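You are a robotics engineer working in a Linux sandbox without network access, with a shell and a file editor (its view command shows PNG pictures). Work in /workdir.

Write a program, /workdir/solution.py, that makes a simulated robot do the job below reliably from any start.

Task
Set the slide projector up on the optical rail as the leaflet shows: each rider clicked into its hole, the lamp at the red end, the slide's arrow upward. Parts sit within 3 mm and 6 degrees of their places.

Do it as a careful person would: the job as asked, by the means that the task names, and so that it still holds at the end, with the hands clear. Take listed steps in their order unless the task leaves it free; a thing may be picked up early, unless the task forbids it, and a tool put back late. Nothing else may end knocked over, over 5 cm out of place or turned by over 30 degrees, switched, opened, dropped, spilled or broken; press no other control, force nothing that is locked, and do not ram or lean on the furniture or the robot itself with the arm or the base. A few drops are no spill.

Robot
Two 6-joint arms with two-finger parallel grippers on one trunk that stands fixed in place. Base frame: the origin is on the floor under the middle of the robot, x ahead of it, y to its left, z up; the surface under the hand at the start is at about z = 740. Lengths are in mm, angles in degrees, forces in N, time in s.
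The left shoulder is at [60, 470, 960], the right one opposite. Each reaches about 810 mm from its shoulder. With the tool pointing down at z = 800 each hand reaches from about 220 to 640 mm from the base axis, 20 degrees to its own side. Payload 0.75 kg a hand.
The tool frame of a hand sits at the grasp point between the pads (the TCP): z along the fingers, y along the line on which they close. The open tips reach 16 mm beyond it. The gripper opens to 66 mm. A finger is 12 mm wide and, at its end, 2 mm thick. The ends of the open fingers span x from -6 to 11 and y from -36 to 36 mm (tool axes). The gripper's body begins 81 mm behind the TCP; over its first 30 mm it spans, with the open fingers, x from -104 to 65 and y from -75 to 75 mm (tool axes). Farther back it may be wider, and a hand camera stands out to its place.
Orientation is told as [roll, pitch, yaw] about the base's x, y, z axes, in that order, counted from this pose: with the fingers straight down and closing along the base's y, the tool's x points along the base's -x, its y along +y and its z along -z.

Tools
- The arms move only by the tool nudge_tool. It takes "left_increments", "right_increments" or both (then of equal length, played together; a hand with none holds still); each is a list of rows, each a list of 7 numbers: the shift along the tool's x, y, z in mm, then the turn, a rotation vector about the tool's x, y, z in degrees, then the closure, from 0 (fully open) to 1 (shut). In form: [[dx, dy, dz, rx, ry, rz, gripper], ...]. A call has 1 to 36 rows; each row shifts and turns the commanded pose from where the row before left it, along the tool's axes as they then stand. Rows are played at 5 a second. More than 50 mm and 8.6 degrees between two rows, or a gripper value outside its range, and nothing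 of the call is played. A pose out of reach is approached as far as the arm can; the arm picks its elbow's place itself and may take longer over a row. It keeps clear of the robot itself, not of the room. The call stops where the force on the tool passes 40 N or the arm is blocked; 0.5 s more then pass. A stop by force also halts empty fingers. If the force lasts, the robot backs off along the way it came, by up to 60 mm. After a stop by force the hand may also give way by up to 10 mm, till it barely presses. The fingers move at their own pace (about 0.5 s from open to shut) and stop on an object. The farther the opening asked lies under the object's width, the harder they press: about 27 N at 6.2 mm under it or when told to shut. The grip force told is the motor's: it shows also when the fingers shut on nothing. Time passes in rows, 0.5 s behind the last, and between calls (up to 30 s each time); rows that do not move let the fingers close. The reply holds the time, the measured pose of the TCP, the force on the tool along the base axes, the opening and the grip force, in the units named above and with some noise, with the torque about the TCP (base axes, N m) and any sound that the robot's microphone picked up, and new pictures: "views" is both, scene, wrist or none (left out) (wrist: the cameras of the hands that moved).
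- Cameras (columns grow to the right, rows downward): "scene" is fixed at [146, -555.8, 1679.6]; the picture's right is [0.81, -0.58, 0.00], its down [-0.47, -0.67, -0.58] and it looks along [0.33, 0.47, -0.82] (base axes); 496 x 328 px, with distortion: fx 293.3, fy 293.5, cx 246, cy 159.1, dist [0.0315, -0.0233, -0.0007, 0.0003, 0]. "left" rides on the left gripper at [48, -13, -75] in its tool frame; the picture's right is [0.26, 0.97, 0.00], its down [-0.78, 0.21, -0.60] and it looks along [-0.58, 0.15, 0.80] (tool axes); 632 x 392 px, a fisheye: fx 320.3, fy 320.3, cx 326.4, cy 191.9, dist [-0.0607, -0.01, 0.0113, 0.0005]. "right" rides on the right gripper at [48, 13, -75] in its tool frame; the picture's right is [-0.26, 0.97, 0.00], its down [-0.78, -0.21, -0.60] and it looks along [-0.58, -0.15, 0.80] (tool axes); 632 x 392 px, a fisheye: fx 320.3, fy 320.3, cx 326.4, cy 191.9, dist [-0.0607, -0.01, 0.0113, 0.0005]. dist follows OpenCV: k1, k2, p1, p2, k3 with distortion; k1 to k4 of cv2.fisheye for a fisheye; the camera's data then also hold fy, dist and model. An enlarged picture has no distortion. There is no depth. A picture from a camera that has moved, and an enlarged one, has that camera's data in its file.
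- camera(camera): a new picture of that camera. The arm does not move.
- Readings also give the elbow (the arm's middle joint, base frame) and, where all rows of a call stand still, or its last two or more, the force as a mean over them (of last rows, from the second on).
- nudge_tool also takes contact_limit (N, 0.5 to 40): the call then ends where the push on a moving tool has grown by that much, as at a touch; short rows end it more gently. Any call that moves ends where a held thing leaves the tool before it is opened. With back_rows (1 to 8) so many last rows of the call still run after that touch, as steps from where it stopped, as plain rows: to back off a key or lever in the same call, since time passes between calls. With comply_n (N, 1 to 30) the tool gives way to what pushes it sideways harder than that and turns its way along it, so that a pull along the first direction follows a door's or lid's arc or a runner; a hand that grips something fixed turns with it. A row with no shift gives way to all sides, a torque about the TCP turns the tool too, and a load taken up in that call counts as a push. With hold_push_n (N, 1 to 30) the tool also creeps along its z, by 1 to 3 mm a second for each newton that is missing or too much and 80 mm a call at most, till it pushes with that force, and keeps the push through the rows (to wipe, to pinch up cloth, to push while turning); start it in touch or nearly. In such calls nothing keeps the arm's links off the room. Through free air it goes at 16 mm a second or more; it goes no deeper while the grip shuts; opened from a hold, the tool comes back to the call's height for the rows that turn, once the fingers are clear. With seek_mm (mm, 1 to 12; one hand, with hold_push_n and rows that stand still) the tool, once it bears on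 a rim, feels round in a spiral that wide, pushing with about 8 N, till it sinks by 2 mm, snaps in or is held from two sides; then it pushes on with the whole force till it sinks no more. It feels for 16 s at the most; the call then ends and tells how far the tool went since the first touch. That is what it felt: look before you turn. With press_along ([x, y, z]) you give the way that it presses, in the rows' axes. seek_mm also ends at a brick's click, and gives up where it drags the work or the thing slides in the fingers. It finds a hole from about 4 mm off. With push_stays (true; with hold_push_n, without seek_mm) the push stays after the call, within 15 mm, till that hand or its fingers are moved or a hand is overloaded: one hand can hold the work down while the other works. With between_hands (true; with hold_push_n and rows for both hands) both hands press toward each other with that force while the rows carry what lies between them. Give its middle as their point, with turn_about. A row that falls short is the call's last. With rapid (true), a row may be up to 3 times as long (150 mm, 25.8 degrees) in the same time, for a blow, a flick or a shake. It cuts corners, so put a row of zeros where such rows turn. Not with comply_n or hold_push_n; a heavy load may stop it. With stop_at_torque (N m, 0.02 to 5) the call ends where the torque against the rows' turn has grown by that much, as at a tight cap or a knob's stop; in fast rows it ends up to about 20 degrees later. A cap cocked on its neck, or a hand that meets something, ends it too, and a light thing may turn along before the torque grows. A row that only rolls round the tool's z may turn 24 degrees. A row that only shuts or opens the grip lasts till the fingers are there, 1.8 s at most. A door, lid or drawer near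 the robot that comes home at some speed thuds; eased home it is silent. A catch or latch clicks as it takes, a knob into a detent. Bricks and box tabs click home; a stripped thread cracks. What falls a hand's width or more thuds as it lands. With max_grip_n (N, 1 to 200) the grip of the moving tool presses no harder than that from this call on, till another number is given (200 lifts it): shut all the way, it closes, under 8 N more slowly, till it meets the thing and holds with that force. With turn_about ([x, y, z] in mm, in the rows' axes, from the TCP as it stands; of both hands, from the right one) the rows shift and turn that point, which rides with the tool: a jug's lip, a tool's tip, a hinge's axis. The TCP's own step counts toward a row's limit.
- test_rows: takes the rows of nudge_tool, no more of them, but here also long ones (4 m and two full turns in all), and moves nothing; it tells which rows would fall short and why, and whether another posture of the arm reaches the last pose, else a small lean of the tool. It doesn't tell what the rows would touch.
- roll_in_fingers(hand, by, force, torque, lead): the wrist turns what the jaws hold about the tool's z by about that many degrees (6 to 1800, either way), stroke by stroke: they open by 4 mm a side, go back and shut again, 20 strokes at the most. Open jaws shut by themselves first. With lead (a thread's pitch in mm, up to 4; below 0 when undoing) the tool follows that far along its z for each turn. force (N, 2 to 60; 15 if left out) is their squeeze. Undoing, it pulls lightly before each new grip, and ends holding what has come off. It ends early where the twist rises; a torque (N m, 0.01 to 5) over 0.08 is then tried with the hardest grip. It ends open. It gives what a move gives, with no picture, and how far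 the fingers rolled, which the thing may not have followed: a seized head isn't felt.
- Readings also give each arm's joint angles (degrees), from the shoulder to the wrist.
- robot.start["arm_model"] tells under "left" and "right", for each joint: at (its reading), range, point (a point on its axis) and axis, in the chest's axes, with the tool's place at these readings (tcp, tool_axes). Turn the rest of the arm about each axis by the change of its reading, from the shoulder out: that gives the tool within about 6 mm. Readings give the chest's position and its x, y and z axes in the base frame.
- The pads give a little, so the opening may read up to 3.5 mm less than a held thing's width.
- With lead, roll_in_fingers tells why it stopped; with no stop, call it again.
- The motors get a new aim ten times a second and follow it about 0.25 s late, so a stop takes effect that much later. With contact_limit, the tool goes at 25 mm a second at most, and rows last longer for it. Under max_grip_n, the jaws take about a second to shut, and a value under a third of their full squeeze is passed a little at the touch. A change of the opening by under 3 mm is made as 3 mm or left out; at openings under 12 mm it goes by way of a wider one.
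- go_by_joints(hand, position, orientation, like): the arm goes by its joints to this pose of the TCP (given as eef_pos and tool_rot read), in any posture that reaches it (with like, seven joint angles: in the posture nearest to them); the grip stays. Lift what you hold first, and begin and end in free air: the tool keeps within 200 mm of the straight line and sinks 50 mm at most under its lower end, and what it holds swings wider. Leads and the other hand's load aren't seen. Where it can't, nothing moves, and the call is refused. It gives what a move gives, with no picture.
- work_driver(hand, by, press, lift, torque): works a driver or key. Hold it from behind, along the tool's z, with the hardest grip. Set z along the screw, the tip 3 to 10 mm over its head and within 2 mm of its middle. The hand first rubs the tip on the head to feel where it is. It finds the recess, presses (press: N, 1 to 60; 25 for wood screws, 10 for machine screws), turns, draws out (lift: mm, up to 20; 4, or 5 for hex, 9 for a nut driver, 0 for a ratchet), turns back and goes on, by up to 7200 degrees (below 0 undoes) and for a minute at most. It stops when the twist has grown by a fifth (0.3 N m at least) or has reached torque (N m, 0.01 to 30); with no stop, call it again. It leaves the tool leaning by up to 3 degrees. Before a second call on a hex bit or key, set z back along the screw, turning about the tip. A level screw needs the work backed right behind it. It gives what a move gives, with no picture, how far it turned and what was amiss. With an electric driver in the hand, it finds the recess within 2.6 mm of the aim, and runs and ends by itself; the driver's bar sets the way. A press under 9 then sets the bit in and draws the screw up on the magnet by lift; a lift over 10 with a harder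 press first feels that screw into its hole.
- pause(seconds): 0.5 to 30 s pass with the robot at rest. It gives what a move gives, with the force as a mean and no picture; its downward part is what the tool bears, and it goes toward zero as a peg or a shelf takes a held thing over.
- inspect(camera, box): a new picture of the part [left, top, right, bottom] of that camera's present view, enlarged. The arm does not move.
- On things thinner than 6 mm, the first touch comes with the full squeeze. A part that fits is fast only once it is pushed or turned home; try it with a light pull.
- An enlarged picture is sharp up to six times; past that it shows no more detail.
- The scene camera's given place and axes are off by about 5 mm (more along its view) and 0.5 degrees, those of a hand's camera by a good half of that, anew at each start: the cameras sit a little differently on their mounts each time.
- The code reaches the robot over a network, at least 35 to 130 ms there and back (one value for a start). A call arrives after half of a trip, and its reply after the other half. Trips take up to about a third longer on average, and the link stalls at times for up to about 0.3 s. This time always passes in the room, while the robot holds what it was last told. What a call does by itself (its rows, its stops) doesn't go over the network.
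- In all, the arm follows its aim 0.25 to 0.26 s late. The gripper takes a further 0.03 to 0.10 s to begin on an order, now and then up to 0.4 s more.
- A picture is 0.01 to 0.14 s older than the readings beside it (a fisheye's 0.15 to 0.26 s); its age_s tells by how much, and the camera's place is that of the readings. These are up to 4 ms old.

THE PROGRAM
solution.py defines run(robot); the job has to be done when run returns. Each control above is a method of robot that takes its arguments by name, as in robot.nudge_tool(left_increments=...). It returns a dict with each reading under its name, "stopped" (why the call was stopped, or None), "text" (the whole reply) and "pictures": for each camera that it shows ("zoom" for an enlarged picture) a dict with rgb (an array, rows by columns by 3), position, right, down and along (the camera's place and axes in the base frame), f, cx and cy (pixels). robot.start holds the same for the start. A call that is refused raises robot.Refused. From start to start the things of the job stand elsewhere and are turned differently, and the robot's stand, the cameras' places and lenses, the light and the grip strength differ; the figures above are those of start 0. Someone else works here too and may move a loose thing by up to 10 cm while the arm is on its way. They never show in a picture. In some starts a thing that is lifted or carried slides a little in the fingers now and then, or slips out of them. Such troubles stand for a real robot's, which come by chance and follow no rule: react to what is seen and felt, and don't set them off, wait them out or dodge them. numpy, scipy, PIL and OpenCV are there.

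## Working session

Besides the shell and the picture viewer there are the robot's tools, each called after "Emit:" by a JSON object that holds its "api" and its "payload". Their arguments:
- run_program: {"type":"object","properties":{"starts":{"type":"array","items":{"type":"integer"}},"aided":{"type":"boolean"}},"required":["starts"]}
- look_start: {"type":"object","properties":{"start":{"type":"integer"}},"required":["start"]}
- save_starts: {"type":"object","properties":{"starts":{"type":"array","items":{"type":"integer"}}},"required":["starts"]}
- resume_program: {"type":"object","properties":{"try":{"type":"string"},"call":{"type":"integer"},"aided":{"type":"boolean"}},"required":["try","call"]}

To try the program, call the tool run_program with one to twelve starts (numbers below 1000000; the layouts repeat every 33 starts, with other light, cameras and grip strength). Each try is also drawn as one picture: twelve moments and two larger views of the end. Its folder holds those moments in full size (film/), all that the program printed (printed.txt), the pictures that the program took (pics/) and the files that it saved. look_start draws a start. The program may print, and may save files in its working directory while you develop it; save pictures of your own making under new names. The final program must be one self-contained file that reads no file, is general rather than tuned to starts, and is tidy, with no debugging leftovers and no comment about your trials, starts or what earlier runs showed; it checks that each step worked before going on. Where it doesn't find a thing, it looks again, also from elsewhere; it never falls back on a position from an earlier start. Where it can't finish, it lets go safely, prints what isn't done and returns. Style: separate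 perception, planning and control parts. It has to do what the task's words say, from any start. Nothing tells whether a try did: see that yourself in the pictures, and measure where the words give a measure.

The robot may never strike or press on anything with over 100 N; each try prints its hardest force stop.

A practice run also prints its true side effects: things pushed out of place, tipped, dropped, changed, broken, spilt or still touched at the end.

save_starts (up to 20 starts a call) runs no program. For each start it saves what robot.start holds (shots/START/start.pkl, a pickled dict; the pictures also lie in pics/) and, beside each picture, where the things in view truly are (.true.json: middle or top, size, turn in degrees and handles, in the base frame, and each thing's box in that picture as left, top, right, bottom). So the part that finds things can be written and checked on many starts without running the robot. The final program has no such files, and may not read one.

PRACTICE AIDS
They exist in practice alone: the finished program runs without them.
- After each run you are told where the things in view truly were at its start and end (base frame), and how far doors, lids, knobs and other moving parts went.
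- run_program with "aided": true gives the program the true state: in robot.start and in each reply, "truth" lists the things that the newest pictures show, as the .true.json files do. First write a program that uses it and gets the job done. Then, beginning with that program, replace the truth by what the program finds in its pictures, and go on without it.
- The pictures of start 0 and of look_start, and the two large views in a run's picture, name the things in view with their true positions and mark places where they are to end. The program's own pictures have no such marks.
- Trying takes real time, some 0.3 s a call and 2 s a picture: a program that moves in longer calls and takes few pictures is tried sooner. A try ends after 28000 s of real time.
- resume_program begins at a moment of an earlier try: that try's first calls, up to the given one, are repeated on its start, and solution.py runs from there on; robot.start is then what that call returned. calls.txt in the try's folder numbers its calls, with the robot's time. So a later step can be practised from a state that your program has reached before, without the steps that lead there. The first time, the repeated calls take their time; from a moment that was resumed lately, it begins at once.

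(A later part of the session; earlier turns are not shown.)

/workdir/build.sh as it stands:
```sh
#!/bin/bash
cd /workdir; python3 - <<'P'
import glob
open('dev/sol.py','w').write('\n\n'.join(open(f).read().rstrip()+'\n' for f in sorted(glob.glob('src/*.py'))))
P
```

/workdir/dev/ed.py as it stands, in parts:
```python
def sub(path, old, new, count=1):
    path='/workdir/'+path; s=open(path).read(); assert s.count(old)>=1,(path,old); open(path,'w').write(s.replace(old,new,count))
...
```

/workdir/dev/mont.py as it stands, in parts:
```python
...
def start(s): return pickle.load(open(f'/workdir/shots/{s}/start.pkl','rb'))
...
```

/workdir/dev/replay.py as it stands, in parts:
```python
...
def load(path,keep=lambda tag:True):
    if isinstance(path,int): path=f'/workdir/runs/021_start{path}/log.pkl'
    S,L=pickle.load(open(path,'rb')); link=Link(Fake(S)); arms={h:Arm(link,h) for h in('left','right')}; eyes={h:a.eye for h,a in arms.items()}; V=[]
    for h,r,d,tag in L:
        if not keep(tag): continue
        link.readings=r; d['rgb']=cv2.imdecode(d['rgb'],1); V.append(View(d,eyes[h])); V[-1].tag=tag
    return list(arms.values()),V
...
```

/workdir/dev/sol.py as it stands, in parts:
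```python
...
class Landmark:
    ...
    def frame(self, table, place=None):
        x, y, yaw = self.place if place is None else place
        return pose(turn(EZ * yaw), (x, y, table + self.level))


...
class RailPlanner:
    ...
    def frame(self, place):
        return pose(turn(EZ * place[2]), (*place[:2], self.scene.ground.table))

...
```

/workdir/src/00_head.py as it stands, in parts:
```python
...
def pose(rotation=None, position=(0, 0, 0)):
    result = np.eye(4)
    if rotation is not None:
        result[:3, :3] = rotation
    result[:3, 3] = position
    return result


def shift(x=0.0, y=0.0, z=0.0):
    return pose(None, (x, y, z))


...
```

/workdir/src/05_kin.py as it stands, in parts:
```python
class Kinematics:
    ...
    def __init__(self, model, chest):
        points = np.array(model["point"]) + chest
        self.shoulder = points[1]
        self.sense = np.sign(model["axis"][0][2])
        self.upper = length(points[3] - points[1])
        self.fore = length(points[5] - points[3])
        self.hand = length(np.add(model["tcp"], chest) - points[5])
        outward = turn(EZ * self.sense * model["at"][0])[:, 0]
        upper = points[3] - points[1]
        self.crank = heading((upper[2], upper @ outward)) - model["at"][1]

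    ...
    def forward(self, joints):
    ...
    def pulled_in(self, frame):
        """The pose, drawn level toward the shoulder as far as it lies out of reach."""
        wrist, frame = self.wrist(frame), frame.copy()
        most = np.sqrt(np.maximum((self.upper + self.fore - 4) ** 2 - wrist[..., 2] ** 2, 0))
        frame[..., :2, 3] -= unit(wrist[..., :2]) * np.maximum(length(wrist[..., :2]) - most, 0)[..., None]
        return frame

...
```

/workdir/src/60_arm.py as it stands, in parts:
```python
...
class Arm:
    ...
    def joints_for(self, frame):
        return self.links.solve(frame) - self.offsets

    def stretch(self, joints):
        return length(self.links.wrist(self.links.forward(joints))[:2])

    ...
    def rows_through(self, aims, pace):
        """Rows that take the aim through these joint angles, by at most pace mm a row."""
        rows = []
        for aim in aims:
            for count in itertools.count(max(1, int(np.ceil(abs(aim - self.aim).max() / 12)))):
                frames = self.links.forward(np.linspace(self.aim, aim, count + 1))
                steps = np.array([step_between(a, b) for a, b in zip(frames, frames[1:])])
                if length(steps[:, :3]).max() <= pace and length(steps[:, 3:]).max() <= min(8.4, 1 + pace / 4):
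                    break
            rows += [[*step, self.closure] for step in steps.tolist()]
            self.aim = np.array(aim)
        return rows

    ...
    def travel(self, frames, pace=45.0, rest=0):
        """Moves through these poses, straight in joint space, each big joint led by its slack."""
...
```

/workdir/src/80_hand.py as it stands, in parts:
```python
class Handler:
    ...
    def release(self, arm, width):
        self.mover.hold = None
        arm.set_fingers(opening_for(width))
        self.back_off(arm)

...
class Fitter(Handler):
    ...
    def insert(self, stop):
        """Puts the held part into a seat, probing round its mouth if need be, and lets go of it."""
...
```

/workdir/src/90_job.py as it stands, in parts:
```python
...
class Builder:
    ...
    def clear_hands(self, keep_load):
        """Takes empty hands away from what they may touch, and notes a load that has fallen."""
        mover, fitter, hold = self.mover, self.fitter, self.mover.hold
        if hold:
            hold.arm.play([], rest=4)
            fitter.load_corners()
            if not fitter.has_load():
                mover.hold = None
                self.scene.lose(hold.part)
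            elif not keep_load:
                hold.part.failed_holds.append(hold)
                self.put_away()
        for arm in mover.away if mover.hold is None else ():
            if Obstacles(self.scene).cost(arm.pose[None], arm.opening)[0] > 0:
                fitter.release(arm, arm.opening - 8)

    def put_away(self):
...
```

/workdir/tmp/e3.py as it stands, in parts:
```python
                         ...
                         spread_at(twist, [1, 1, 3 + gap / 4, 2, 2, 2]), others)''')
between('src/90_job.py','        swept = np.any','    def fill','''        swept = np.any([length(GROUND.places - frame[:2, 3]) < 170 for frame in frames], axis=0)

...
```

```bash
cd /workdir && cat src/80_hand.py
```

```text
class Handler:
    """Picks parts up and puts them down, steering by the camera of the same hand."""

    def __init__(self, mover):
        self.mover, self.scene = mover, mover.scene

    def sight(self, arm, part, *spreads):
        """Measures a part's pose from close by, trying each spread in turn."""
        scene = self.scene
        view = arm.eye.glance() if part is scene.rail else arm.eye.study(part.corners, 15)
        others = scene.neighbours(part.middle, part) + part.stands
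        for deviations in spreads:
            fit = view.match(part.kind.shape, part.frame, deviations, others)
            if fit.support > LIKELY if part is scene.rail else belief(view, part.kind, fit, others) > PLAUSIBLE:
                frame = heed_arrow(view, part.kind, fit.frame)
                step, part.frame = step_between(part.frame, frame), frame
                if length(step[:3]) > 18 or length(step[3:]) > 10:
                    raise Trouble(f"the {part.kind.name} has shifted")
                return
        scene.lose(part)
        raise Trouble(f"the {part.kind.name} is not where it was")

    def grip(self, hold):
        """Goes to a part and closes the fingers on it."""
        arm, part = hold.arm, hold.part
        part.failed_holds.append(hold)
        self.mover.move(arm, part.frame @ hold.grasp @ shift(z=-STAND_OFF - 10), opening_for(hold.width))
        self.sight(arm, part, [6, 6, 6, 2, 2, 2.5], [14, 14, 14, 8, 8, 8])
        arm.travel([part.frame @ hold.grasp @ shift(z=-STAND_OFF + 5)], 12, rest=1)
        tight = opening_for(hold.width) - hold.width < 12
        if tight:
            self.sight(arm, part, [1.5, 1.5, 1.5, 1, 1, 1])
        for back in (30, 22, 14, 7, 0, 0, 0) if tight else (27, 14, 5, 0, 0, 0):
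            target = apply(part.frame @ hold.grasp, PAD - back * EZ)
            arm.inch(PAD, target, (1, 1, 0.7))
            if back == 0 and (length(apply(arm.pose, PAD) - target) < 2 or arm.touches):
                break
        hold.grasp = inverse(part.frame) @ arm.pose
        arm.set_fingers(0)
        if not -4 < arm.opening - hold.width < 2.5 or arm.opening < 1.2:
            self.release(arm, hold.width)
            raise Trouble(f"the fingers did not close right on the {part.kind.name}")
        part.failed_holds.pop()

    def pick(self, hold):
        arm, part = hold.arm, hold.part
        self.grip(hold)
        self.scene.empty_stands += part.stands
        rise = part.kind.entry + 8 if part.seat else 26
        self.mover.hold, part.seat = hold, None
        self.shift_load(apply(arm.pose, self.tip), np.linspace(0, rise, 4)[1:], rest=1)
        self.weigh_up(arm.eye.study(self.load_corners(), 8))

    @property
    def tip(self):
        """The middle of the held part's foot, in the tool frame."""
        hold = self.mover.hold
        return (inverse(hold.grasp) @ hold.foot)[:3, 3]

    def height_over(self, point):
        return apply(self.mover.hold.arm.pose, self.tip)[2] - point[2]

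    def load_corners(self):
        hold = self.mover.hold
        hold.part.frame = hold.arm.pose @ inverse(hold.grasp)
        return hold.part.corners

    def shift_load(self, base, heights, rest=0):
        """Takes the held part's foot to these heights over a point, one after the other."""
        for index, height in enumerate(heights, 1):
            self.mover.hold.arm.inch(self.tip, base + height * EZ, rest=rest * (index == len(heights)))

    def has_load(self):
        hold = self.mover.hold
        return hold is not None and hold.arm.opening > max(hold.width - 5, 1.2)

    def weigh_up(self, view):
        """Measures how the held part sits in the fingers."""
        hold = self.mover.hold
        arm, part, others = hold.arm, hold.part, self.scene.neighbours(hold.part.middle, hold.part)
        expected, pads = arm.pose @ inverse(hold.grasp), arm.pose @ shift(*PAD)
        score, frame = find_load(view, part.kind, expected, pads, hold.width, others)
        if score < PLAUSIBLE or not self.has_load():
            raise Trouble(f"the {part.kind.name} does not sit in the fingers as it should")
        part.frame, hold.grasp = frame, inverse(frame) @ arm.pose

    def release(self, arm, width):
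        self.mover.hold = None
        arm.set_fingers(opening_for(width))
        self.back_off(arm)

    @staticmethod
    def back_off(arm):
        arm.travel([arm.links.pulled_in(arm.pose @ shift(z=-back)) for back in (15, 30, STAND_OFF + 10)], 16, rest=1)

    def set_down(self, frame):
        hold = self.mover.hold
        self.mover.move(hold.arm, shift(z=30) @ frame @ hold.grasp)
        self.weigh_up(hold.arm.eye.study(self.load_corners(), 8))
        hold.arm.travel([shift(z=18) @ frame @ hold.grasp], 12)
        self.lower(apply(frame, hold.part.kind.shape.corners)[..., 2].min())

    def lower(self, floor):
        """Lets the held part straight down to this height and lets go of it."""
        hold = self.mover.hold
        drop = self.load_corners()[:, 2].min() - floor
        base = apply(hold.arm.pose, self.tip) - drop * EZ
        for height in (min(drop, 10), 3, -2, -2, -2):
            self.shift_load(base, [height])
            if hold.arm.touches or self.height_over(base) < 0.5:
                break
        self.load_corners()
        self.release(hold.arm, hold.width)

    def haul(self, hold, frames):
        """Carries the rail along these poses, just clear of the table."""
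        arm, rail = hold.arm, hold.part
        planned = rail.frame
        self.grip(hold)
        grasps = [blend(inverse(planned) @ arm.pose, hold.grasp, share) for share in np.linspace(0, 1, len(frames))]
        try:
            arm.travel([shift(z=15) @ frame @ grasp for frame, grasp in zip(frames, grasps)], 14)
            for height in (6, -1):
                if not arm.touches:
                    arm.inch(PAD, np.r_[apply(arm.pose, PAD)[:2], apply(frames[-1] @ hold.grasp, PAD)[2] + height])
            arm.lean(0, PAD)
        finally:
            self.scene.place_rail(arm.pose @ inverse(hold.grasp))
            self.scene.lose(rail)
            self.release(arm, hold.width)


class Fitter(Handler):
    """Seats parts on the rail."""

    PROBES = 6

    def find_seat(self, view, seat, part, expected=None):
        """Measures a seat's pose with a part over it.

        The whole assembly is fitted; then, as pegs have some play, also the part that bears a slot alone.
        """
        scene, host = self.scene, self.scene.host(seat)
        deviations = [5, 5, 1.5, 0.4, 0.4, 1.5] if expected is None else [1.5, 1.5, 1, 0.4, 0.4, 0.6]
        fit = view.match(scene.assembly(seat.frame, scene.mounted(part)), scene.rail.frame @ seat.frame
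                         if expected is None else expected, deviations, [(part.kind.shape, part.frame)])
        if fit.count < 25 and expected is None:
            raise Trouble(f"the place of the {seat.name} is hidden")
        if fit.count > 25 and fit.support < (0.45 if expected is None else FAINT):
            scene.lose(scene.rail)
            raise Trouble("the rail is not where it was")
        scene.place_rail(fit.frame @ inverse(seat.frame))
        if host.kind in (LAMP, HOLDER):
            fit = view.match(scene.assembly(seat.frame, [host]), fit.frame, [1.2, 1.2, 1, 1, 1.5, 0.8],
                             scene.neighbours(fit.frame[:3, 3], host))
            if fit.count > 25 and fit.support < FAINT:
                scene.lose(scene.rail)
                raise Trouble(f"the {host.kind.name} is not where it was")
        return fit.frame

    def line_up(self, seat, expected=None):
        """Measures the held part and its seat in one picture. Gives the seat's pose."""
        hold = self.mover.hold
        corners, eye = self.load_corners(), hold.arm.eye
        view = eye.glance() if expected is None else eye.study([*corners, expected[:3, 3] - 20 * EZ], 20)
        self.weigh_up(view)
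        return self.find_seat(view, seat, hold.part, expected)

    def offer(self, goal, entry, slope):
        """Lowers the held part, steering all the way, till it is in the seat's mouth or bears on something.

        Gives the spot at which its foot came down.
        """
        arm, gap, drag = self.mover.hold.arm, self.height_over(goal) - entry, 1.5
        for _ in range(8):
            gap = 2.5 + 0.55 * (gap - 2.5)
            self.shift_load(goal + max(gap - 5, 0) * (slope - EZ), [entry + gap])
            spot = apply(arm.pose, self.tip)
            gap, drag = min(gap, spot[2] - goal[2] - entry), np.clip(arm.push, drag, 4)
            if arm.push > 7 and self.height_over(goal) > entry + 8:
                return spot
            if gap < 1 or gap < 7 and arm.touches or gap < 5 and length((spot - goal)[:2]) < 0.7:
                break
        for _ in range(4):
            self.shift_load(goal, [max(self.height_over(goal) - 4.5, entry - 5.5)])
            if not arm.touches:
                spot = apply(arm.pose, self.tip)
            if self.height_over(goal) < entry - 4 or arm.push > drag + 4:
                break
        for force in (9, 12):
            if entry - 4.5 < self.height_over(goal) < entry - 0.7:
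                arm.lean(force, self.tip)
        return spot

    def has_entered(self, goal, home):
        """Whether the held part is in its seat's mouth, rather than on the rim, beside it or swung aside."""
        arm, part = self.mover.hold.arm, self.mover.hold.part
        if self.height_over(goal) > part.kind.entry - 2.5 or length((apply(arm.pose, self.tip) - goal)[:2]) > 7:
            return False
        if part.kind is RIDER:
            return True
        self.weigh_up(arm.eye.study(self.load_corners(), 8))
        return angle_apart(home, part.frame) < 10

    @staticmethod
    def bear_down(arm, point, most, spot=None):
        """Pushes down with up to this force, till something clicks or gives no more. Tells how far it gave.

        Given a spot, the push also draws a little toward it.
        """
        heights, shortfall = [], 0
        for share in (0.45, 0.75, 1, 1, 1, 1):
            way = -EZ if spot is None else np.r_[np.clip((spot - apply(arm.pose, point))[:2] / 25, -0.2, 0.2), -1]
            arm.lean(share * most + shortfall, point, way)
            heights.append(apply(arm.pose, point)[2])
            missing = share * most - arm.push
            if arm.heard_click:
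                arm.lean(share * most + shortfall, point, way)
            if arm.heard_click or (len(heights) > 2 and missing < 3 and heights[-2] - heights[-1] < 0.3):
                break
            if len(heights) > 1 and heights[-2] - heights[-1] < 1:
                shortfall += np.clip(0.6 * missing, -4, 5)
        arm.lean(2, point)
        return heights[0] - apply(arm.pose, point)[2]

    def push_home(self, goal):
        """Slides the held part down its seat. Tells whether it is in so far that it must not be pulled out again."""
        arm, part = self.mover.hold.arm, self.mover.hold.part
        if part.kind is RIDER:
            give = 0 if arm.heard_click else self.bear_down(arm, self.tip, 29)
            return arm.heard_click or give > 1 or self.height_over(goal) < 6
        for _ in range(7):
            self.shift_load(goal, [max(self.height_over(goal) - 7, -1)])
            if self.height_over(goal) < 1 or arm.push > 8:
                break
        for force in (8, 10) if part.kind is FILTER else (8, 10, 12, 14):
            if force == 8 or self.height_over(goal) > 1.5:
                arm.lean(force, self.tip)
        arm.lean(2, self.tip)
        return self.height_over(goal) < part.kind.entry - 7

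    def hover(self, stop, place):
        """Holds the part still and square over its seat. Gives the seat's pose, measured anew."""
        hold = self.mover.hold
        for height in (HOVER + 3, HOVER):
            above = shift(z=hold.part.kind.entry) @ place @ shift(*height * stop.seat.slope)
            hold.arm.travel([above @ stop.twist @ hold.grasp], 10, rest=1)
            place = self.line_up(stop.seat, place)
            if angle_apart(place @ stop.twist, hold.part.frame) < 1.6:
                break
        return place

    def insert(self, stop):
        """Puts the held part into a seat, probing round its mouth if need be, and lets go of it."""
        scene, hold, seat, twist = self.scene, self.mover.hold, stop.seat, stop.twist
        arm, part, entry = hold.arm, hold.part, hold.part.kind.entry
        hold.foot, misses = inverse(twist), []
        self.mover.move(arm, shift(z=entry + HOVER + 16) @ stop.frame @ hold.grasp)
        place = self.line_up(seat)
        for _ in range(self.PROBES):
            place, arm.heard_click = self.hover(stop, place), False
            goal = apply(place, (*next_probe(misses), 0))
            x, y, _ = apply(inverse(place), self.offer(goal, entry, scene.rail.frame[:3, :3] @ seat.slope))
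            entered = self.has_entered(goal, place @ twist)
            if entered and self.push_home(goal):
                break
            misses.append((x, y) if part.kind is not RIDER else (x, np.nan) if entered else (np.nan, y))
            self.shift_load(apply(arm.pose, self.tip), [12, HOVER + 14])
        else:
            raise Trouble(f"the {seat.name} did not go in")
        if self.height_over(goal) < -5 and not arm.heard_click:
            scene.lose(scene.rail)
            raise Trouble(f"nothing held the {seat.name} up")
        part.seat, part.twist, part.gap, part.presses = seat, twist, self.height_over(goal), 0
        scene.settle(part)
        self.release(arm, hold.width)
        self.confirm(arm, part)

    def press(self, hold):
        """Presses a part home with the fingertips on its crown, harder each time. One that leans is drawn upright."""
        scene, arm, part = self.scene, hold.arm, hold.part
        tip = apply(inverse(part.twist @ hold.grasp), hold.pinch.point)
        part.presses += 1
        self.mover.move(arm, shift(z=50) @ part.frame @ hold.grasp)
        view = arm.eye.study(np.vstack([piece.corners for piece in scene.column(part.seat.station)]), 15)
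        fit, offset = find_column(view, scene, part.seat)
        if fit.support < PLAUSIBLE:
            scene.lose(scene.rail)
            raise Trouble(f"the {part.seat.name} is not where it was")
        crown = apply(offset @ part.frame @ hold.grasp, tip)
        arm.set_fingers(hold.width)
        arm.heard_click = False
        for gap in (32, 18, 8, 3, -1):
            arm.inch(tip, crown + gap * EZ)
        overhang = (fit.frame[:3, 2] - EZ) * (crown[2] - fit.frame[2, 3])
        force = {RIDER: 28, FILTER: 8}.get(part.kind, 24 if part.leans else 16) + 4 * part.presses
        self.bear_down(arm, tip, min(force, 34), crown - overhang - np.clip(overhang, -2, 2))
        self.back_off(arm)
        arm.set_fingers(FULL_OPENING)
        self.confirm(arm, part)

    def confirm(self, arm, part):
        """Checks by its click or in a picture that a part is in its seat, how far down, and if a rider is level."""
        scene, seat, twist = self.scene, part.seat, part.twist
        if part.kind is RIDER and arm.heard_click:
            part.clicked, part.gap = True, 0
        view = arm.eye.study([*part.corners, apply(scene.rail.frame @ seat.frame, -20 * EZ)], 30)
        place, gap = self.find_seat(view, seat, part), max(part.gap, 0)
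        others = [(scene.assembly(seat.frame, scene.mounted(part)), place)]
        fit = view.match(part.kind.shape, shift(z=gap / 2) @ place @ twist,
                         spread_at(twist, [1, 1, 3 + gap / 4, 2, 2, 2]), others)
        if not part.clicked and belief(view, part.kind, fit, others) > PLAUSIBLE:
            scene.put(part, scene.rail.frame @ seat.frame @ inverse(place) @ heed_arrow(view, part.kind, fit.frame))
        elif not part.clicked:
            scene.lose(part)
        if part.seat is not seat:
            raise Trouble(f"the {seat.name} is not in its seat")
        part.up = fit.frame[:3, 2] if part.kind is RIDER else EZ
```

```bash
cd /workdir && ls shots | head -5 && python3 - <<'E'
import pickle,glob
f=sorted(glob.glob('shots/*/start.pkl'))[0]
s=pickle.load(open(f,'rb'))
print(s['arm_model']['left'])
print(s['arm_model']['right']['range'])
E
cat src/70_scout.py; ls runs/038 runs/038/* | head -30
```

```text
0
1
10
11
12
{'at': [49.52, 1.82, 0.0, 82.96, 0.03, 96.23, 49.3], 'range': [[-175.0, 175.0], [-104.0, 70.0], [0.0, 0.0], [2.0, 178.0], [-175.0, 175.0], [-105.0, 126.0], [-175.0, 175.0]], 'point': [[60.0, 470.0, -48.0], [60.0, 470.0, 0.0], [60.0, 470.0, 0.0], [104.8, 417.5, 298.0], [234.1, 266.0, 316.1], [298.8, 190.2, 325.2], [297.5, 191.6, 220.5]], 'axis': [[0.0, 0.0, -1.0], [0.7606, 0.6492, 0.0], [0.0, 0.0, 0.0], [0.7606, 0.6492, 0.0], [-0.6465, 0.7575, -0.0909], [0.7606, 0.6492, -0.0005], [0.0119, -0.0132, 0.9998]], 'slides': [False, False, False, False, False, False, False], 'tcp': [296.5, 192.9, 125.5], 'tool_axes': [[-0.9999, 0.003, 0.0111], [0.0031, 0.9999, 0.0131], [-0.0111, 0.0132, -0.9999]]}
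[[-175.0, 175.0], [-104.0, 70.0], [0.0, 0.0], [2.0, 178.0], [-175.0, 175.0], [-105.0, 126.0], [-175.0, 175.0]]
class Mover:
    """Takes one arm at a time across the table, with the other one parked."""

    PARK = [12, -5, 92, 0, 108, 0]

    def __init__(self, arms, scene):
        self.arms, self.scene = arms, scene
        self.away = list(arms)
        self.hold = None

    def move(self, arm, frame, opening=FULL_OPENING):
        """Moves an arm to a pose. Empty fingers take the opening while they are high above everything."""
        for other in [other for other in self.away if other is not arm]:
            self.park(other)
        self.away = [arm]
        self.fly(arm, frame, opening)

    def park(self, arm):
        self.fly(arm, arm.links.forward(self.PARK), FULL_OPENING)
        self.away = [other for other in self.away if other is not arm]

    def fly(self, arm, frame, opening):
        skin = gripper_skin(arm.opening)
        if self.scene.ground is None:
            frames = [frame]
        elif self.hold and self.hold.arm is arm:
            load = apply(inverse(self.hold.grasp), self.hold.part.kind.shape.corners)
            frames = route(arm, Obstacles(self.scene, self.hold.part), frame, np.vstack([skin, *load]))
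        else:
            frames = route(arm, Obstacles(self.scene), frame, np.vstack([skin, gripper_skin(opening)]))
            if abs(arm.opening - opening) > 2:
                arm.travel(frames[:-1])
                arm.set_fingers(opening)
                frames = frames[-1:]
        arm.travel(frames, rest=1)


class Scout:
    """Moves the hand cameras about to find things."""

    LOOKOUTS = ((10, -22), (10, 3), (30, 0), (30, -22), (50, -15), (50, 5))
    OTHER_LOOKOUTS = ((18, 15), (18, -10), (40, -10), (40, 15), (58, -5))
    SIDES = ((25, 15), (-35, 20), (70, 5))

    def __init__(self, mover):
        self.mover, self.arms, self.scene = mover, mover.arms, mover.scene
        self.calibration = Calibration(self.arms)

    def look_round(self, arm, lookouts):
        views = []
        for swivel, tilt in lookouts:
            self.mover.move(arm, arm.links.forward([swivel, -5, 92, 0, 93 - tilt, 0]))
            views.append(arm.eye.glance())
        return views

    def go_to_see(self, arm, target, bearing, tilt, distance):
        obstacles = self.scene.ground and Obstacles(self.scene, self.mover.hold and self.mover.hold.part)
        self.mover.move(arm, viewpoint(arm, obstacles, target, bearing, tilt, distance))

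    def spot_rail(self, views, landmark):
        """The last of these overviews that shows the bare rail, with the fit."""
        for view in views[::-1]:
            for guess in guess_rail(view, self.calibration.table):
                guesses = [turned_like(guess, landmark.frame(0))] if landmark else [guess @ half for half in HALF_TURNS]
                fit = find_rail(view, RAIL_SHAPE, guesses, 2.5)
                if shows_rail(view, RAIL_SHAPE, fit) and (fit.count > 170 or colour_share(view, RAIL, fit.frame) > 0.1):
                    return view, fit
        return None

    def calibrate(self, arm, views, landmark=None):
        """Finds the arm's joint offsets from the rail, seen from several sides. Adds these views to the others."""
        sighting = (self.spot_rail(views, landmark)
                    or self.spot_rail(self.look_round(arm, self.OTHER_LOOKOUTS), landmark))
        if sighting is None:
            raise Trouble("the rail was not found")
        view, fit = sighting
        calibration, landmark = self.calibration, landmark or Landmark(fit.frame, 0)
        calibration.add(view, landmark, fit)
        for bearing, tilt in ((60, 30), (0, 10), (-60, 30)):
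            self.go_to_see(arm, landmark.frame(calibration.table)[:3, 3] + 17 * EZ, bearing, tilt, 300)
            views.append(arm.eye.glance())
            fit = find_rail(views[-1], RAIL_SHAPE, [landmark.frame(calibration.table)], 2)
            if shows_rail(views[-1], RAIL_SHAPE, fit):
                calibration.add(views[-1], landmark, fit)
        return landmark

    def survey(self):
        views, landmark = [], None
        for arm in self.arms:
            own = self.look_round(arm, self.LOOKOUTS)
            arm.eye.grey = table_colour(own, self.calibration.table)
            landmark = self.calibrate(arm, own, landmark)
            views += own
        frames = [landmark.frame(self.calibration.table) @ half for half in HALF_TURNS]
        redness = [sum(colour_share(view, RAIL, frame) ** 2 for view in views) for frame in frames]
        if np.ptp(redness) < 0.1:
            raise Trouble("the rail's red end was not found")
        self.scene.ground = Ground(views, self.calibration.table)
        self.scene.place_rail(frames[np.argmax(redness)])
        self.find_lost(views, 3)

    def examine(self, kind, place, guesses=()):
        """Looks closely at a place, from several sides unless one look is plain. Notes a lost part that is there."""
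        arm, scene = nearest_arm(self.arms, place), self.scene
        proof = 0
        for bearing, tilt in self.SIDES:
            self.go_to_see(arm, place, bearing, tilt, 270)
            view, others = arm.eye.study(place, kind.shape.radius + 35), scene.neighbours(place)
            found = [recognise(view, kind, place, floor, others) for floor in scene.floors(place)]
            for guess in guesses:
                fit = view.match(kind.shape, guess, [6, 6, 6, 6, 6, 6], others)
                found.append((belief(view, kind, fit, others) + proof, fit.frame))
            score, frame = max(((score * is_possible(kind.shape, frame, scene.ground.table, others), frame)
                                for score, frame in found), key=lambda entry: entry[0])
            place, guesses = apply(frame, kind.shape.middle), [frame]
            if score < 0.45 or any(part.encloses(kind, frame) for part in scene.parts if not part.lost):
                return
            if score > CERTAIN:
                scene.discover(kind, heed_arrow(view, kind, frame))
                return
            proof = (CERTAIN - LIKELY) * (score > LIKELY)

    def find_lost(self, views, spare, near=None):
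        """Examines the likeliest places for the lost parts, a few more of them than parts are lost."""
        scene, tried = self.scene, []
        for _ in range(1 + spare):
            leads = []
            for kind, count in Counter(part.kind for part in scene.parts if part.lost).items():
                places = (place for place in propose(views, kind, scene.ground, scene.solids(), near)
                          if all(other is not kind or length(spot[:2] - place[:2]) > 25 for other, spot in tried))
                leads += [(kind, place) for place in itertools.islice(places, count)]
            tried += leads
            side = next(iter(self.mover.away), self.arms[0]).side
            for kind, place in sorted(leads, key=lambda lead: -side * lead[1][1]):
                self.examine(kind, place)

    def search_for(self, part):
        """Looks for a lost part: under where it was last, round about, in its own seat, and then all over."""
        scene, shape, views = self.scene, part.kind.shape, []
        if part.frame is not None:
            fallen = lay(shape, part.frame[:3, :3], part.middle, scene.floors(part.middle)[0])
            for guess in [*scene.seats_near(part, part.frame), fallen]:
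                if part.lost:
                    self.examine(part.kind, apply(guess, shape.middle), [guess])
            place = apply(fallen, shape.middle)
            for bearing in (-40, 40) if part.lost else ():
                arm = nearest_arm(self.arms, place)
                self.go_to_see(arm, place, bearing, 0, 380)
                views.append(arm.eye.glance())
            if views:
                self.find_lost(views, 2, place)
        for seat in scene.seats:
            if part.lost and seat.kind is part.kind and scene.is_ready(seat) and not scene.occupant(seat):
                home = scene.rail.frame @ seat.frame
                self.examine(part.kind, apply(home, shape.middle), [home])
        if part.lost:
            self.find_lost([view for arm in self.arms for view in self.look_round(arm, self.OTHER_LOOKOUTS)], 4)
        part.sought = True

    def measure_rail(self, view):
        """Notes the rail's place if this overview shows it, also if it has been moved a long way."""
        scene, last = self.scene, self.scene.rail.frame
        shape = scene.assembly(spin(), scene.mounted())
        nearby = [last @ spin(z=yaw) for yaw in (-8, 0, 8)]
        farther = [[turned_like(guess, last)] for guess in guess_rail(view, scene.ground.table)]
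        for guesses in (nearby, *farther):
            fit = find_rail(view, shape, guesses, 1.5)
            if shows_rail(view, shape, fit):
                scene.place_rail(fit.frame)
                return

    def check_column(self, arm, parts):
        """Checks from beside the rail that the parts at one station are in their seats, and notes how they lean."""
        scene, corners = self.scene, np.vstack([part.corners for part in parts])
        doubted = [part for part in parts if not part.clicked]
        square = wrap(2 * (heading(scene.rail.frame[:3, 1]) - heading(parts[0].middle - arm.links.shoulder))) / 2
        for aside in (25, 55, -20):
            if not doubted:
                return
            self.go_to_see(arm, corners.mean(0), square - np.sign(square) * aside, 20, 270)
            view = arm.eye.study(corners, 15)
            whole, offset = find_column(view, scene, parts[0].seat)
            frames = {part: offset @ part.frame if part in parts else part.frame for part in scene.mounted()}
            for part in list(doubted):
                others = [(other.kind.shape, frame) for other, frame in frames.items() if other is not part]
                fit = view.match(part.kind.shape, frames[part], spread_at(part.twist, [1, 1, 2, 1, 1, 1]), others)
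                if belief(view, part.kind, fit, others) > PLAUSIBLE:
                    doubted.remove(part)
            if whole.support > PLAUSIBLE:
                [part for part in parts if part.kind is not FILTER][-1].up = whole.frame[:3, 2]
        for part in doubted:
            scene.lose(part)

    def audit(self):
        """Measures the rail's place anew with a free hand, and checks that all that was put on it is still there."""
        scene, hold = self.scene, self.mover.hold
        arms = sorted((arm for arm in self.arms if not (hold and hold.arm is arm)),
                      key=lambda arm: arm not in self.mover.away)
        scene.rail.lost = True
        for arm, bearing in itertools.product(arms, (0, 40, -40)):
            if scene.rail.lost:
                self.go_to_see(arm, scene.rail.middle, bearing, 10, 360)
                self.measure_rail(arm.eye.glance())
        if scene.rail.lost:
            raise Trouble("the rail was not found")
        columns = filter(None, map(scene.column, range(len(HOLES))))
        for parts in sorted(columns, key=lambda parts: length(parts[0].middle - arms[0].links.shoulder)):
            self.check_column(nearest_arm(arms, parts[0].middle), parts)ls: cannot access 'runs/038': No such file or directory
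ls: cannot access 'runs/038/*': No such file or directory
```

```bash
cd /workdir && ls runs tmp | head -70; cat src/00_head.py | head -40; grep -n "pulled_in" src/*.py
```

```text
runs:
004_start0
005_start0
006_start0
007_start3
008_start3
009_start5
010_start3
011_start3
012_start0
012_start3
013_start3
014_start3
015_start3
016_start3
017_start3
018_start5
019_start5
020_start2
020_start23
021_start34
021_start35
021_start36
021_start45
021_start46
021_start50
021_start56
021_start58
021_start63
022_start5
023_start100
023_start103
023_start104
023_start108
023_start112
023_start99
024_start104
025_start104
026_start132
026_start133
026_start134
026_start135
026_start137
026_start138
026_start139
026_start140
026_start142
026_start143
026_start145
026_start155
027_start136
027_start146
027_start147
027_start148
027_start149
027_start150
027_start151
027_start152
027_start153
027_start154
027_start156
027_start188
028_start165
028_start172
028_start177
028_start190
028_start191
028_start192
028_start193
028_start194
"""Builds the slide projector on the optical rail with two soft arms."""
import copy
import itertools
from collections import Counter
from functools import cache, cached_property

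import cv2
import numpy as np
from scipy.optimize import least_squares
from scipy.spatial.transform import Rotation

# =============================================================================
# Geometry (mm and degrees; a pose is a 4 x 4 matrix)
# =============================================================================

EX, EY, EZ = np.eye(3)
DOWN = np.diag([-1.0, 1.0, -1.0])


def turn(vector):
    """Rotation matrix of a rotation vector."""
    return cv2.Rodrigues(np.radians(np.asarray(vector, float)))[0]


def turn_of(matrix):
    """Rotation vector of a rotation matrix or a pose."""
    return Rotation.from_matrix(matrix[:3, :3]).as_rotvec(degrees=True)


def pose(rotation=None, position=(0, 0, 0)):
    result = np.eye(4)
    if rotation is not None:
        result[:3, :3] = rotation
    result[:3, 3] = position
    return result


def shift(x=0.0, y=0.0, z=0.0):
    return pose(None, (x, y, z))

src/05_kin.py:45:    def pulled_in(self, frame):
src/50_plan.py:58:    return [*links.pulled_in(frames), end]
src/50_plan.py:73:    return arm.links.pulled_in(frames[costs.argmin()])
src/60_arm.py:152:        after = self.links.pulled_in(shift(*min(attempts, key=lambda entry: entry[0])[1]) @ before)
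src/80_hand.py:94:        arm.travel([arm.links.pulled_in(arm.pose @ shift(z=-back)) for back in (15, 30, STAND_OFF + 10)], 16, rest=1)
```

```bash
cd /workdir && cp -r src tmp/src_pre039 && python3 - <<'E'
import sys
sys.path.insert(0,'dev')
from ed import sub
sub('src/00_head.py','import copy\n','import contextlib\nimport copy\n')
sub('src/05_kin.py','''        self.sense = np.sign(model["axis"][0][2])
''','''        self.sense = np.sign(model["axis"][0][2])
        self.ends = np.delete(model["range"], 2, axis=0).T + [[1.5], [-1.5]]
''')
sub('src/60_arm.py','''    def stretch(self, joints):
''','''    def within_reach(self, frame):
        """The pose, tipped about the TCP and drawn toward the shoulder as far as the joints' ends ask for it."""
        tipped = self.links.forward(np.clip(self.joints_for(frame), *self.links.ends) + self.offsets)
        return self.links.pulled_in(pose(tipped[:3, :3], frame[:3, 3]))

    def stretch(self, joints):
''')
sub('src/60_arm.py','''        for aim in aims:
            for count''','''        for aim in np.clip(aims, *self.links.ends):
            for count''')
sub('src/80_hand.py','''arm.travel([arm.links.pulled_in(arm.pose @ shift(z=-back)) for back''','''arm.travel([arm.within_reach(arm.pose @ shift(z=-back)) for back''')
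sub('src/90_job.py','''                fitter.release(arm, arm.opening - 8)
''','''                with contextlib.suppress(Trouble):
                    fitter.release(arm, arm.opening - 8)
''')
E
./build.sh; python3 dev/flake.py | tail -5; cat mka.sh mk.sh; sed -n 1,80p src/50_plan.py
```

```text
unused ['_']
unknown attrs ['Refused', 'accumulate', 'as_matrix', 'as_rotvec', 'sliding_window_view', 'stride_tricks', 'suppress']
unused local stop_costs {'row'}
long lines [] lines 2534
#!/bin/bash
# aided build with injection config $1
cd /workdir; ./build.sh; cat dev/sol.py dev/hooks.py dev/aided.py > solution.py; echo "_INJECT = ${1:-{\}}" >> solution.py; python3 -c "import ast;ast.parse(open('solution.py').read())"; tail -1 solution.py
#!/bin/bash
cd /workdir; ./build.sh; cat dev/sol.py dev/hooks.py > solution.py
# =============================================================================
# Planning: grasps, routes, stops on the way, and the rail's place
# =============================================================================

FINE = Grid(2.0)
STAND_OFF = 45.0
HOVER = 15.0
HARDEST = 45.0


class Obstacles:
    """Height maps of the scene, grown by several margins. Beyond the table's sides and back there may be walls."""

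    MARGINS = ((2, 0.3), (6, 2), (12, 5), (18, 12), (26, 20))
    TRUNK = np.select([length(abs(FINE.places) - (60, 470)) < 105, FINE.places[..., 0] < 178], [935, 832]).astype("f4")

    def __init__(self, scene, without=None):
        ground = scene.ground
        heights = np.maximum(GROUND.at(ground.heights, FINE.places), self.TRUNK)
        boxes = [box for shape, frame in scene.solids(without, with_lost=True) for box in apply(frame, shape.corners)]
        for box in sorted(boxes, key=lambda box: box[:, 2].max()):
            FINE.paint(heights, box, box[:, 2].max())
        self.layers = np.dstack([cv2.dilate(heights, FINE.disc(radius)) + rise for radius, rise in self.MARGINS])
        self.unknown = ground.table + np.minimum(1.5 * depth_in(ground.strange), 260)
        self.table, self.beyond = ground.table, ground.beyond

    def cost(self, frames, opening):
        """For each tool pose: 0 in the clear, more near things, infinite where the gripper would touch them."""
        skin = gripper_skin(opening)
        tiers = 2 * (skin[:, 2:] < -15) + np.arange(3)
        costs = []
        for batch in np.array_split(frames, len(frames) // 2000 + 1):
            points = skin @ batch[:, :3, :3].swapaxes(1, 2) + batch[:, None, :3, 3]
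            tops = np.take_along_axis(FINE.at(self.layers, points), tiers[None], 2)
            depths = (tops - points[..., 2:]).max(1)
            doubt = np.maximum((GROUND.at(self.unknown, points) - points[..., 2]).max(1), 0) / 20
            doubt += np.minimum(GROUND.at(self.beyond, points).max(1), 20) / 2
            costs.append(np.where(depths[:, 0] > 0, np.inf, np.clip(depths[:, 1:] / 4, 0, 1) @ [1.2, 0.4] + doubt))
        return np.concatenate(costs)

    def lift(self, points):
        """How far these points must rise to pass safely over everything."""
        tops = np.maximum(FINE.at(self.layers, points)[:, -1], GROUND.at(self.unknown, points))
        return max((np.maximum(tops + 12, self.table + 62) - points[:, 2]).max(), 0)


def nearest_arm(arms, place):
    return min(arms, key=lambda arm: length(place[:2] - arm.links.shoulder[:2]))


def route(arm, obstacles, end, skin):
    """Tool poses that lead to the end pose, with these points of the tool above all obstacles."""
    links = arm.links
    first, last = links.solve(arm.pose), links.solve(end)
    frames = links.forward(np.linspace(first, last, 2 + int((abs(last - first) / [3, 4, 5, 7, 7, 7]).max())))
    heights = np.array([frame[2, 3] + obstacles.lift(apply(frame, skin)) for frame in frames])
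    frames[:, 2, 3] = np.minimum(np.maximum.accumulate(heights), np.maximum.accumulate(heights[::-1])[::-1])
    return [*links.pulled_in(frames), end]


def viewpoint(arm, obstacles, target, bearing, tilt, distance):
    """A tool pose from which the camera sees the target, about from this side and at this slant."""
    mount, outward = arm.eye.mount[:3, 3], heading(target - arm.links.shoulder)
    frames, costs = [], []
    for way, slant, aside in itertools.product(range(-90, 91, 15), range(-10, 41, 10), (15, 25, 35, 45)):
        rotation = turn(EZ * (outward + way)) @ turn(-EY * slant) @ DOWN
        ray = turn(unit(np.cross(mount, EZ)) * aside) @ EZ
        frames.append(pose(rotation, target - rotation @ (mount + distance * ray)))
        costs.append(((way - bearing) / 25) ** 2 + ((slant - tilt) / 12) ** 2 + ((aside - 22) / 18) ** 2
                     + max(slant + aside - 60, 0) + max(target[2] + 150 - frames[-1][2, 3], 0))
    frames = np.array(frames)
    costs += np.minimum(arm.links.strain(frames) + (3 * obstacles.cost(frames, FULL_OPENING) if obstacles else 0), 1e3)
    return arm.links.pulled_in(frames[costs.argmin()])


def tool_pose(across, along, point, contact):
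    """The pose of a tool that closes across and points along these directions, with its contact at the point."""
    return pose(np.column_stack([np.cross(across, along), across, along]), point) @ shift(*-np.array(contact))
```

```bash
cd /workdir && ./mka.sh && cp -r src tmp/src_039
```

```text
_INJECT = {}
```

Emit:
{"api": "run_program", "payload": {"starts": [290], "aided": true}}

```text
start 290: the program ran to its end; ended at 826 s after 658 calls; force stops 0; side effects: none; picture: runs/039_start290/film.png
truly, at the start (base frame, mm): optical rail middle [487.0, 5.0, 757.0], turned 51.0 degrees; green lamp house middle [475.0, 459.0, 776.0], turned 81.0 degrees; black mount holder middle [583.0, 247.0, 787.0], turned -93.0 degrees; black mount holder middle [587.0, 322.0, 787.0], turned -93.0 degrees; black mount holder middle [603.0, -227.0, 787.0], turned -90.0 degrees; white screen middle [588.0, -382.0, 805.0], turned -90.0 degrees; yellow filter middle [591.0, 402.0, 774.0], turned -93.0 degrees; blue condenser lens middle [413.0, -382.0, 774.0], turned -90.0 degrees; orange arrow slide middle [413.0, -302.0, 774.0], turned -90.0 degrees; red projection lens middle [563.0, -302.0, 774.0], turned -90.0 degrees; grey rider middle [377.0, 216.0, 768.0], turned -43.0 degrees; grey rider middle [446.0, 214.0, 768.0], turned -123.0 degrees; grey rider middle [373.0, 401.0, 768.0], turned -94.0 degrees; grey rider middle [363.0, -251.0, 768.0], turned 101.0 degrees; grey rider middle [432.0, -200.0, 768.0], turned 93.0 degrees; left optics parts board middle [487.0, 327.0, 753.0], turned -93.0 degrees
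truly, at the end (base frame, mm): optical rail middle [398.0, 0.0, 757.0], turned -80.0 degrees; green lamp house middle [375.0, 131.0, 826.0], turned -79.0 degrees; black mount holder middle [386.0, 68.0, 818.0], turned -79.0 degrees; black mount holder middle [396.0, 17.0, 818.0], turned -80.0 degrees; black mount holder middle [406.0, -45.0, 818.0], turned -80.0 degrees; white screen middle [423.0, -142.0, 836.0], turned -79.0 degrees; yellow filter middle [379.0, 111.0, 847.0], turned -80.0 degrees; blue condenser lens middle [386.0, 68.0, 847.0], turned -80.0 degrees; orange arrow slide middle [396.0, 17.0, 847.0], turned -80.0 degrees; red projection lens middle [406.0, -45.0, 847.0], turned -80.0 degrees; grey rider middle [375.0, 132.0, 781.0], turned -79.0 degrees; grey rider middle [386.0, 68.0, 781.0], turned -79.0 degrees; grey rider middle [395.0, 17.0, 781.0], turned -80.0 degrees; grey rider middle [423.0, -142.0, 781.0], turned 101.0 degrees; grey rider middle [406.0, -45.0, 781.0], turned 100.0 degrees; left optics parts board middle [491.0, 327.0, 753.0], turned -93.0 degrees
Trying again: the left arm fell short of its aim: stopped in row 5 (left hand): the held thing left the tool; the commanded pose is now the measured one.
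END 14 fil1 [0.9 0.5 0. ] t1
The projector is set up.
troubles 1 calls 658
```

View /workdir/runs/039_start290/film.png

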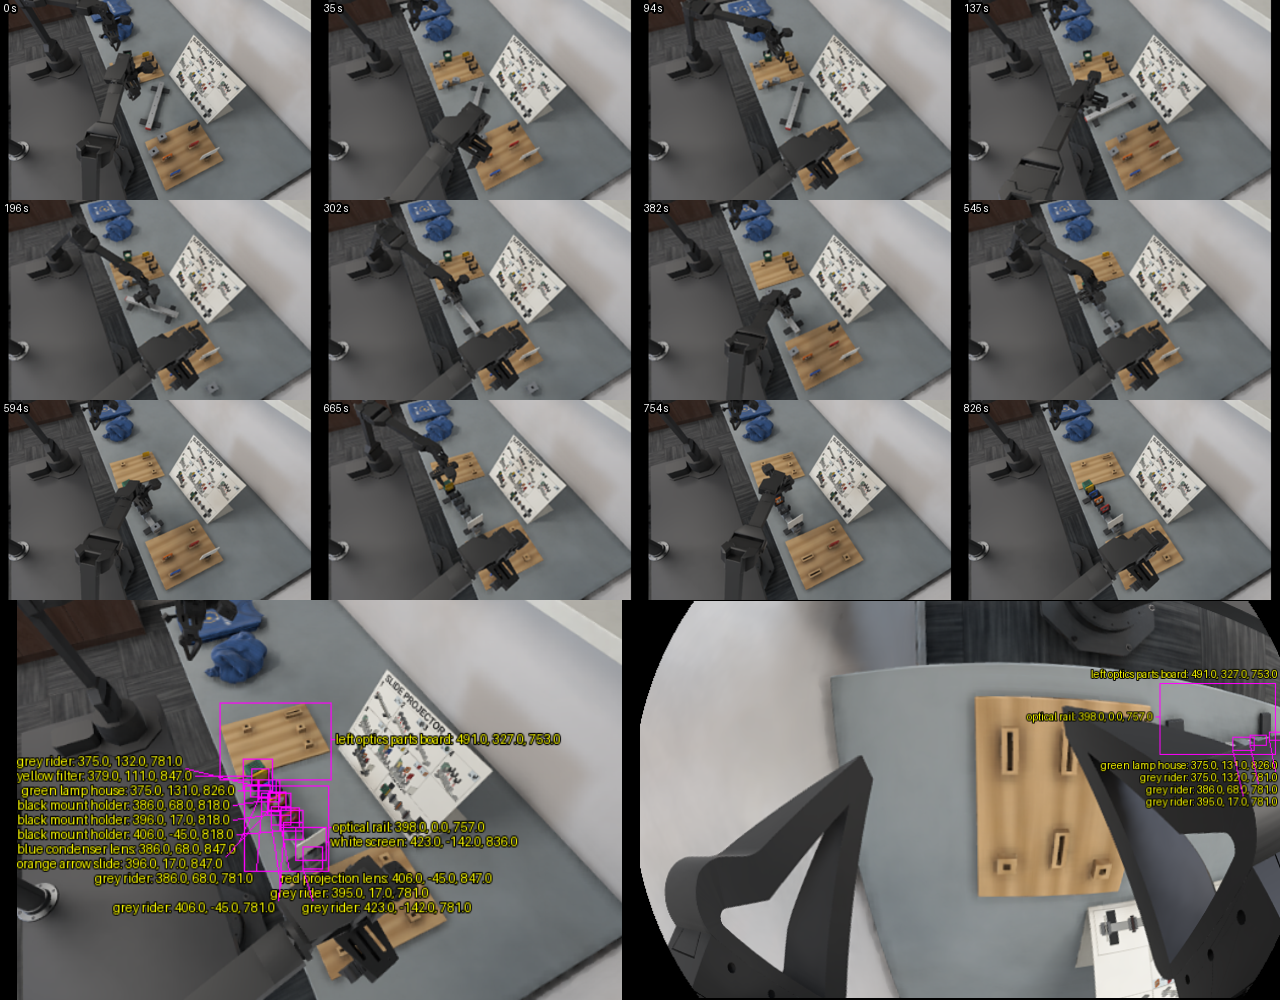

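```bash
cd /workdir && grep -n -i -E "lamp|Trouble|left the tool" runs/039_start290/dbg.txt | cut -c1-200 | head -50; cat dev/t50.py
```

```text
72:[  69  106s r  90]   recognise #69 lamp 0.78 [486.6 452.9 776.4] tilt 90
73:[  69  106s r  90] PUT lamp [486.6 452.9 776.4] tilt 90
146:[ 127  197s r 159]     STOP stopped in row 5 (left hand): the held thing left the tool; the commanded pose is now the  ('left', [43.3, 53.9, 0.0, 60.6, 26.3, 47.8, -57.9], [464.8, -1.7, 788.5], [3
147:[ 128  198s r 159] TROUBLE the left arm fell short of its aim: stopped in row 5 (left hand): the held thing left the tool; the commanded pose is now the measured one
442:[ 327  429s r 393] plan lamp [486.6 452.9 776.4]  3.3 left pinch 1 slant 53 q [ 29  42 101 -57  68 141] -> lamp at station 1  left pinch 1 slant -38 q [ 54  57  43 -17 113 -29]
447:[ 332  444s r 402]     match #332 lamp sup 0.78 n 162 col 0.52 [-0.2 -0.3  0.6 -0.2  0.3  0. ]
458:[ 342  454s r 410]     match #342 lamp sup 0.87 n 83 col 0.51 [-0.5  0.7  0.2  0.1  0.2 -0.2]
459:[ 342  454s r 410]     match #342 lamp sup 0.87 n 83 col 0.51 [ 5.6  0.6  0.1  0.1  0.2 -0.2]
460:[ 342  454s r 410]     match #342 lamp sup 0.42 n 92 col 0.37 [-0.7 -1.9  0.3 -1.5  0.1  0.2]
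461:[ 342  454s r 410] plan lamp [490.4 451.6 803. ] held 1.6 left pinch 1 slant 53 q [ 29  39 100 -56  70 135] -> lamp at station 1  left pinch 1 slant -37 q [ 54  57  44 -18 112 -29]
463:[ 344  460s r 417]     match #344 lamp sup 0.87 n 77 col 0.70 [-0.6 -0.5 -0.1 -0.2  0.4  0.1]
464:[ 344  460s r 417]     match #344 lamp sup 0.82 n 75 col 0.81 [ 0.   0.9  5.3  0.8 -0.3 -0.3]
465:[ 344  460s r 417]     match #344 lamp sup 0.73 n 78 col 0.48 [ 1.2  1.5  2.1  0.4 -0.4  0.5]
468:[ 346  462s r 420]     match #346 lamp sup 0.89 n 82 col 0.72 [ 0.4  0.4  0.2  0.2 -0.3 -0. ]
469:[ 346  462s r 420]     match #346 lamp sup 0.58 n 81 col 0.38 [ 2.3  0.7 -3.8  1.2 -1.4  1.4]
470:[ 346  462s r 420]     match #346 lamp sup 0.64 n 84 col 0.43 [ 2.3  2.8  2.4  1.  -1.2  0.2]
480:[ 354  469s r 428]     match #354 lamp sup 0.84 n 83 col 0.72 [ 0.1  0.1 -0.   0.1 -0.1 -0. ]
481:[ 354  469s r 428]     match #354 lamp sup 0.65 n 80 col 0.51 [ 0.7  0.4  2.5 -1.  -0.3 -0.2]
482:[ 354  469s r 428]     match #354 lamp sup 0.59 n 84 col 0.42 [ 1.8  2.7  2.2  1.  -1.   0.1]
491:[ 361  476s r 437]     match #361 lamp sup 0.75 n 140 col 0.55 [ 0.4 -0.2 -0.3 -0.5 -1.3 -0. ]
492:[ 361  476s r 437] PUT lamp [382.6 126.8 825.6] tilt 1 lamp at station 1 [ 0.4 -0.2 -0.3 -0.5 -1.3 -0. ] gap -0.3
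493:[ 361  476s r 437] SEATED lamp at station 1 gap -0.3  lean [0. 0.]
494:[ 362  476s r 438] TRUE lamp at station 1 6 hou1 [-0.5  0.2  0. ] t1 rid5 [0.7 0.1 0. ] t1
1037:[ 656  821s r 846]     match #656 lamp sup 0.82 n 104 col 0.76 [ 0.   0.2 -0.2  0.   0.   0.2]
1039:[ 656  821s r 846]   audit ('rider', '', '') ('lamp', '', '') ('yellow filter', '', '')
"""last picture of the slide in each try"""
from rp import *
ims=[]
for d in sorted(glob.glob(f'../runs/{sys.argv[1]}')):
    R=Run(d.split('/')[2]); n=max(e[1] for e in R.log if e[0]=='match' and isinstance(e[2],str) and e[2]=='slide')
    v=R.view(n); m=[m for m in R.matches(n) if m.name=='slide'][0]; c=apply(m.fit,SLIDE.shape.middle)
    a,b=v.project(apply(inverse(v.camera),np.array([c-25*EZ,c+25*EZ])))
    im=cv2.imread(R.pics[n]); M=cv2.getRotationMatrix2D(tuple(a),np.degrees(np.arctan2(*(b-a)*[1,-1])),70/length(b-a)); M[:,2]+=np.array([130,130])-a
    im=cv2.warpAffine(im,M,(260,280)); cv2.putText(im,d[-3:],(3,15),0,.5,(0,255,255)); ims.append(im)
C=6; ims+=[ims[0]*0]*(-len(ims)%C)
cv2.imwrite('../tmp/a.png',np.vstack([np.hstack(ims[i:i+C]) for i in range(0,len(ims),C)]))
```

```bash
cd /workdir && ls runs/039_start290/pics | tail -14; cat runs/039_start290/pics/$(ls runs/039_start290/pics | grep json | tail -1); echo; tail -12 runs/039_start290/calls.txt | cut -c1-160
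```

```text
690_right.json
690_right.png
692_zoom.json
692_zoom.png
694_zoom.json
694_zoom.png
697_zoom.json
697_zoom.png
699_zoom.json
699_zoom.png
701_zoom.json
701_zoom.png
703_scene.json
703_scene.png
{"position": [281.8, -497.6, 1650.1], "right": [0.9082, -0.4186, 0.0], "down": [-0.3487, -0.7565, -0.5533], "along": [0.2316, 0.5025, -0.833], "f": 289.6, "cx": 246.0, "cy": 159.1, "fy": 289.8, "dist": [0.0315, -0.0233, -0.0007, 0.0003, 0], "model": "radial", "age_s": 0.137}
647 802.5 s inspect
648 805.3 s nudge_tool
649 805.4 s inspect
650 810.2 s nudge_tool
651 815.4 s nudge_tool
652 815.5 s inspect
653 818.2 s nudge_tool
654 818.3 s inspect
655 820.7 s nudge_tool
656 820.8 s inspect
657 825.9 s nudge_tool
658 826.0 s camera
```

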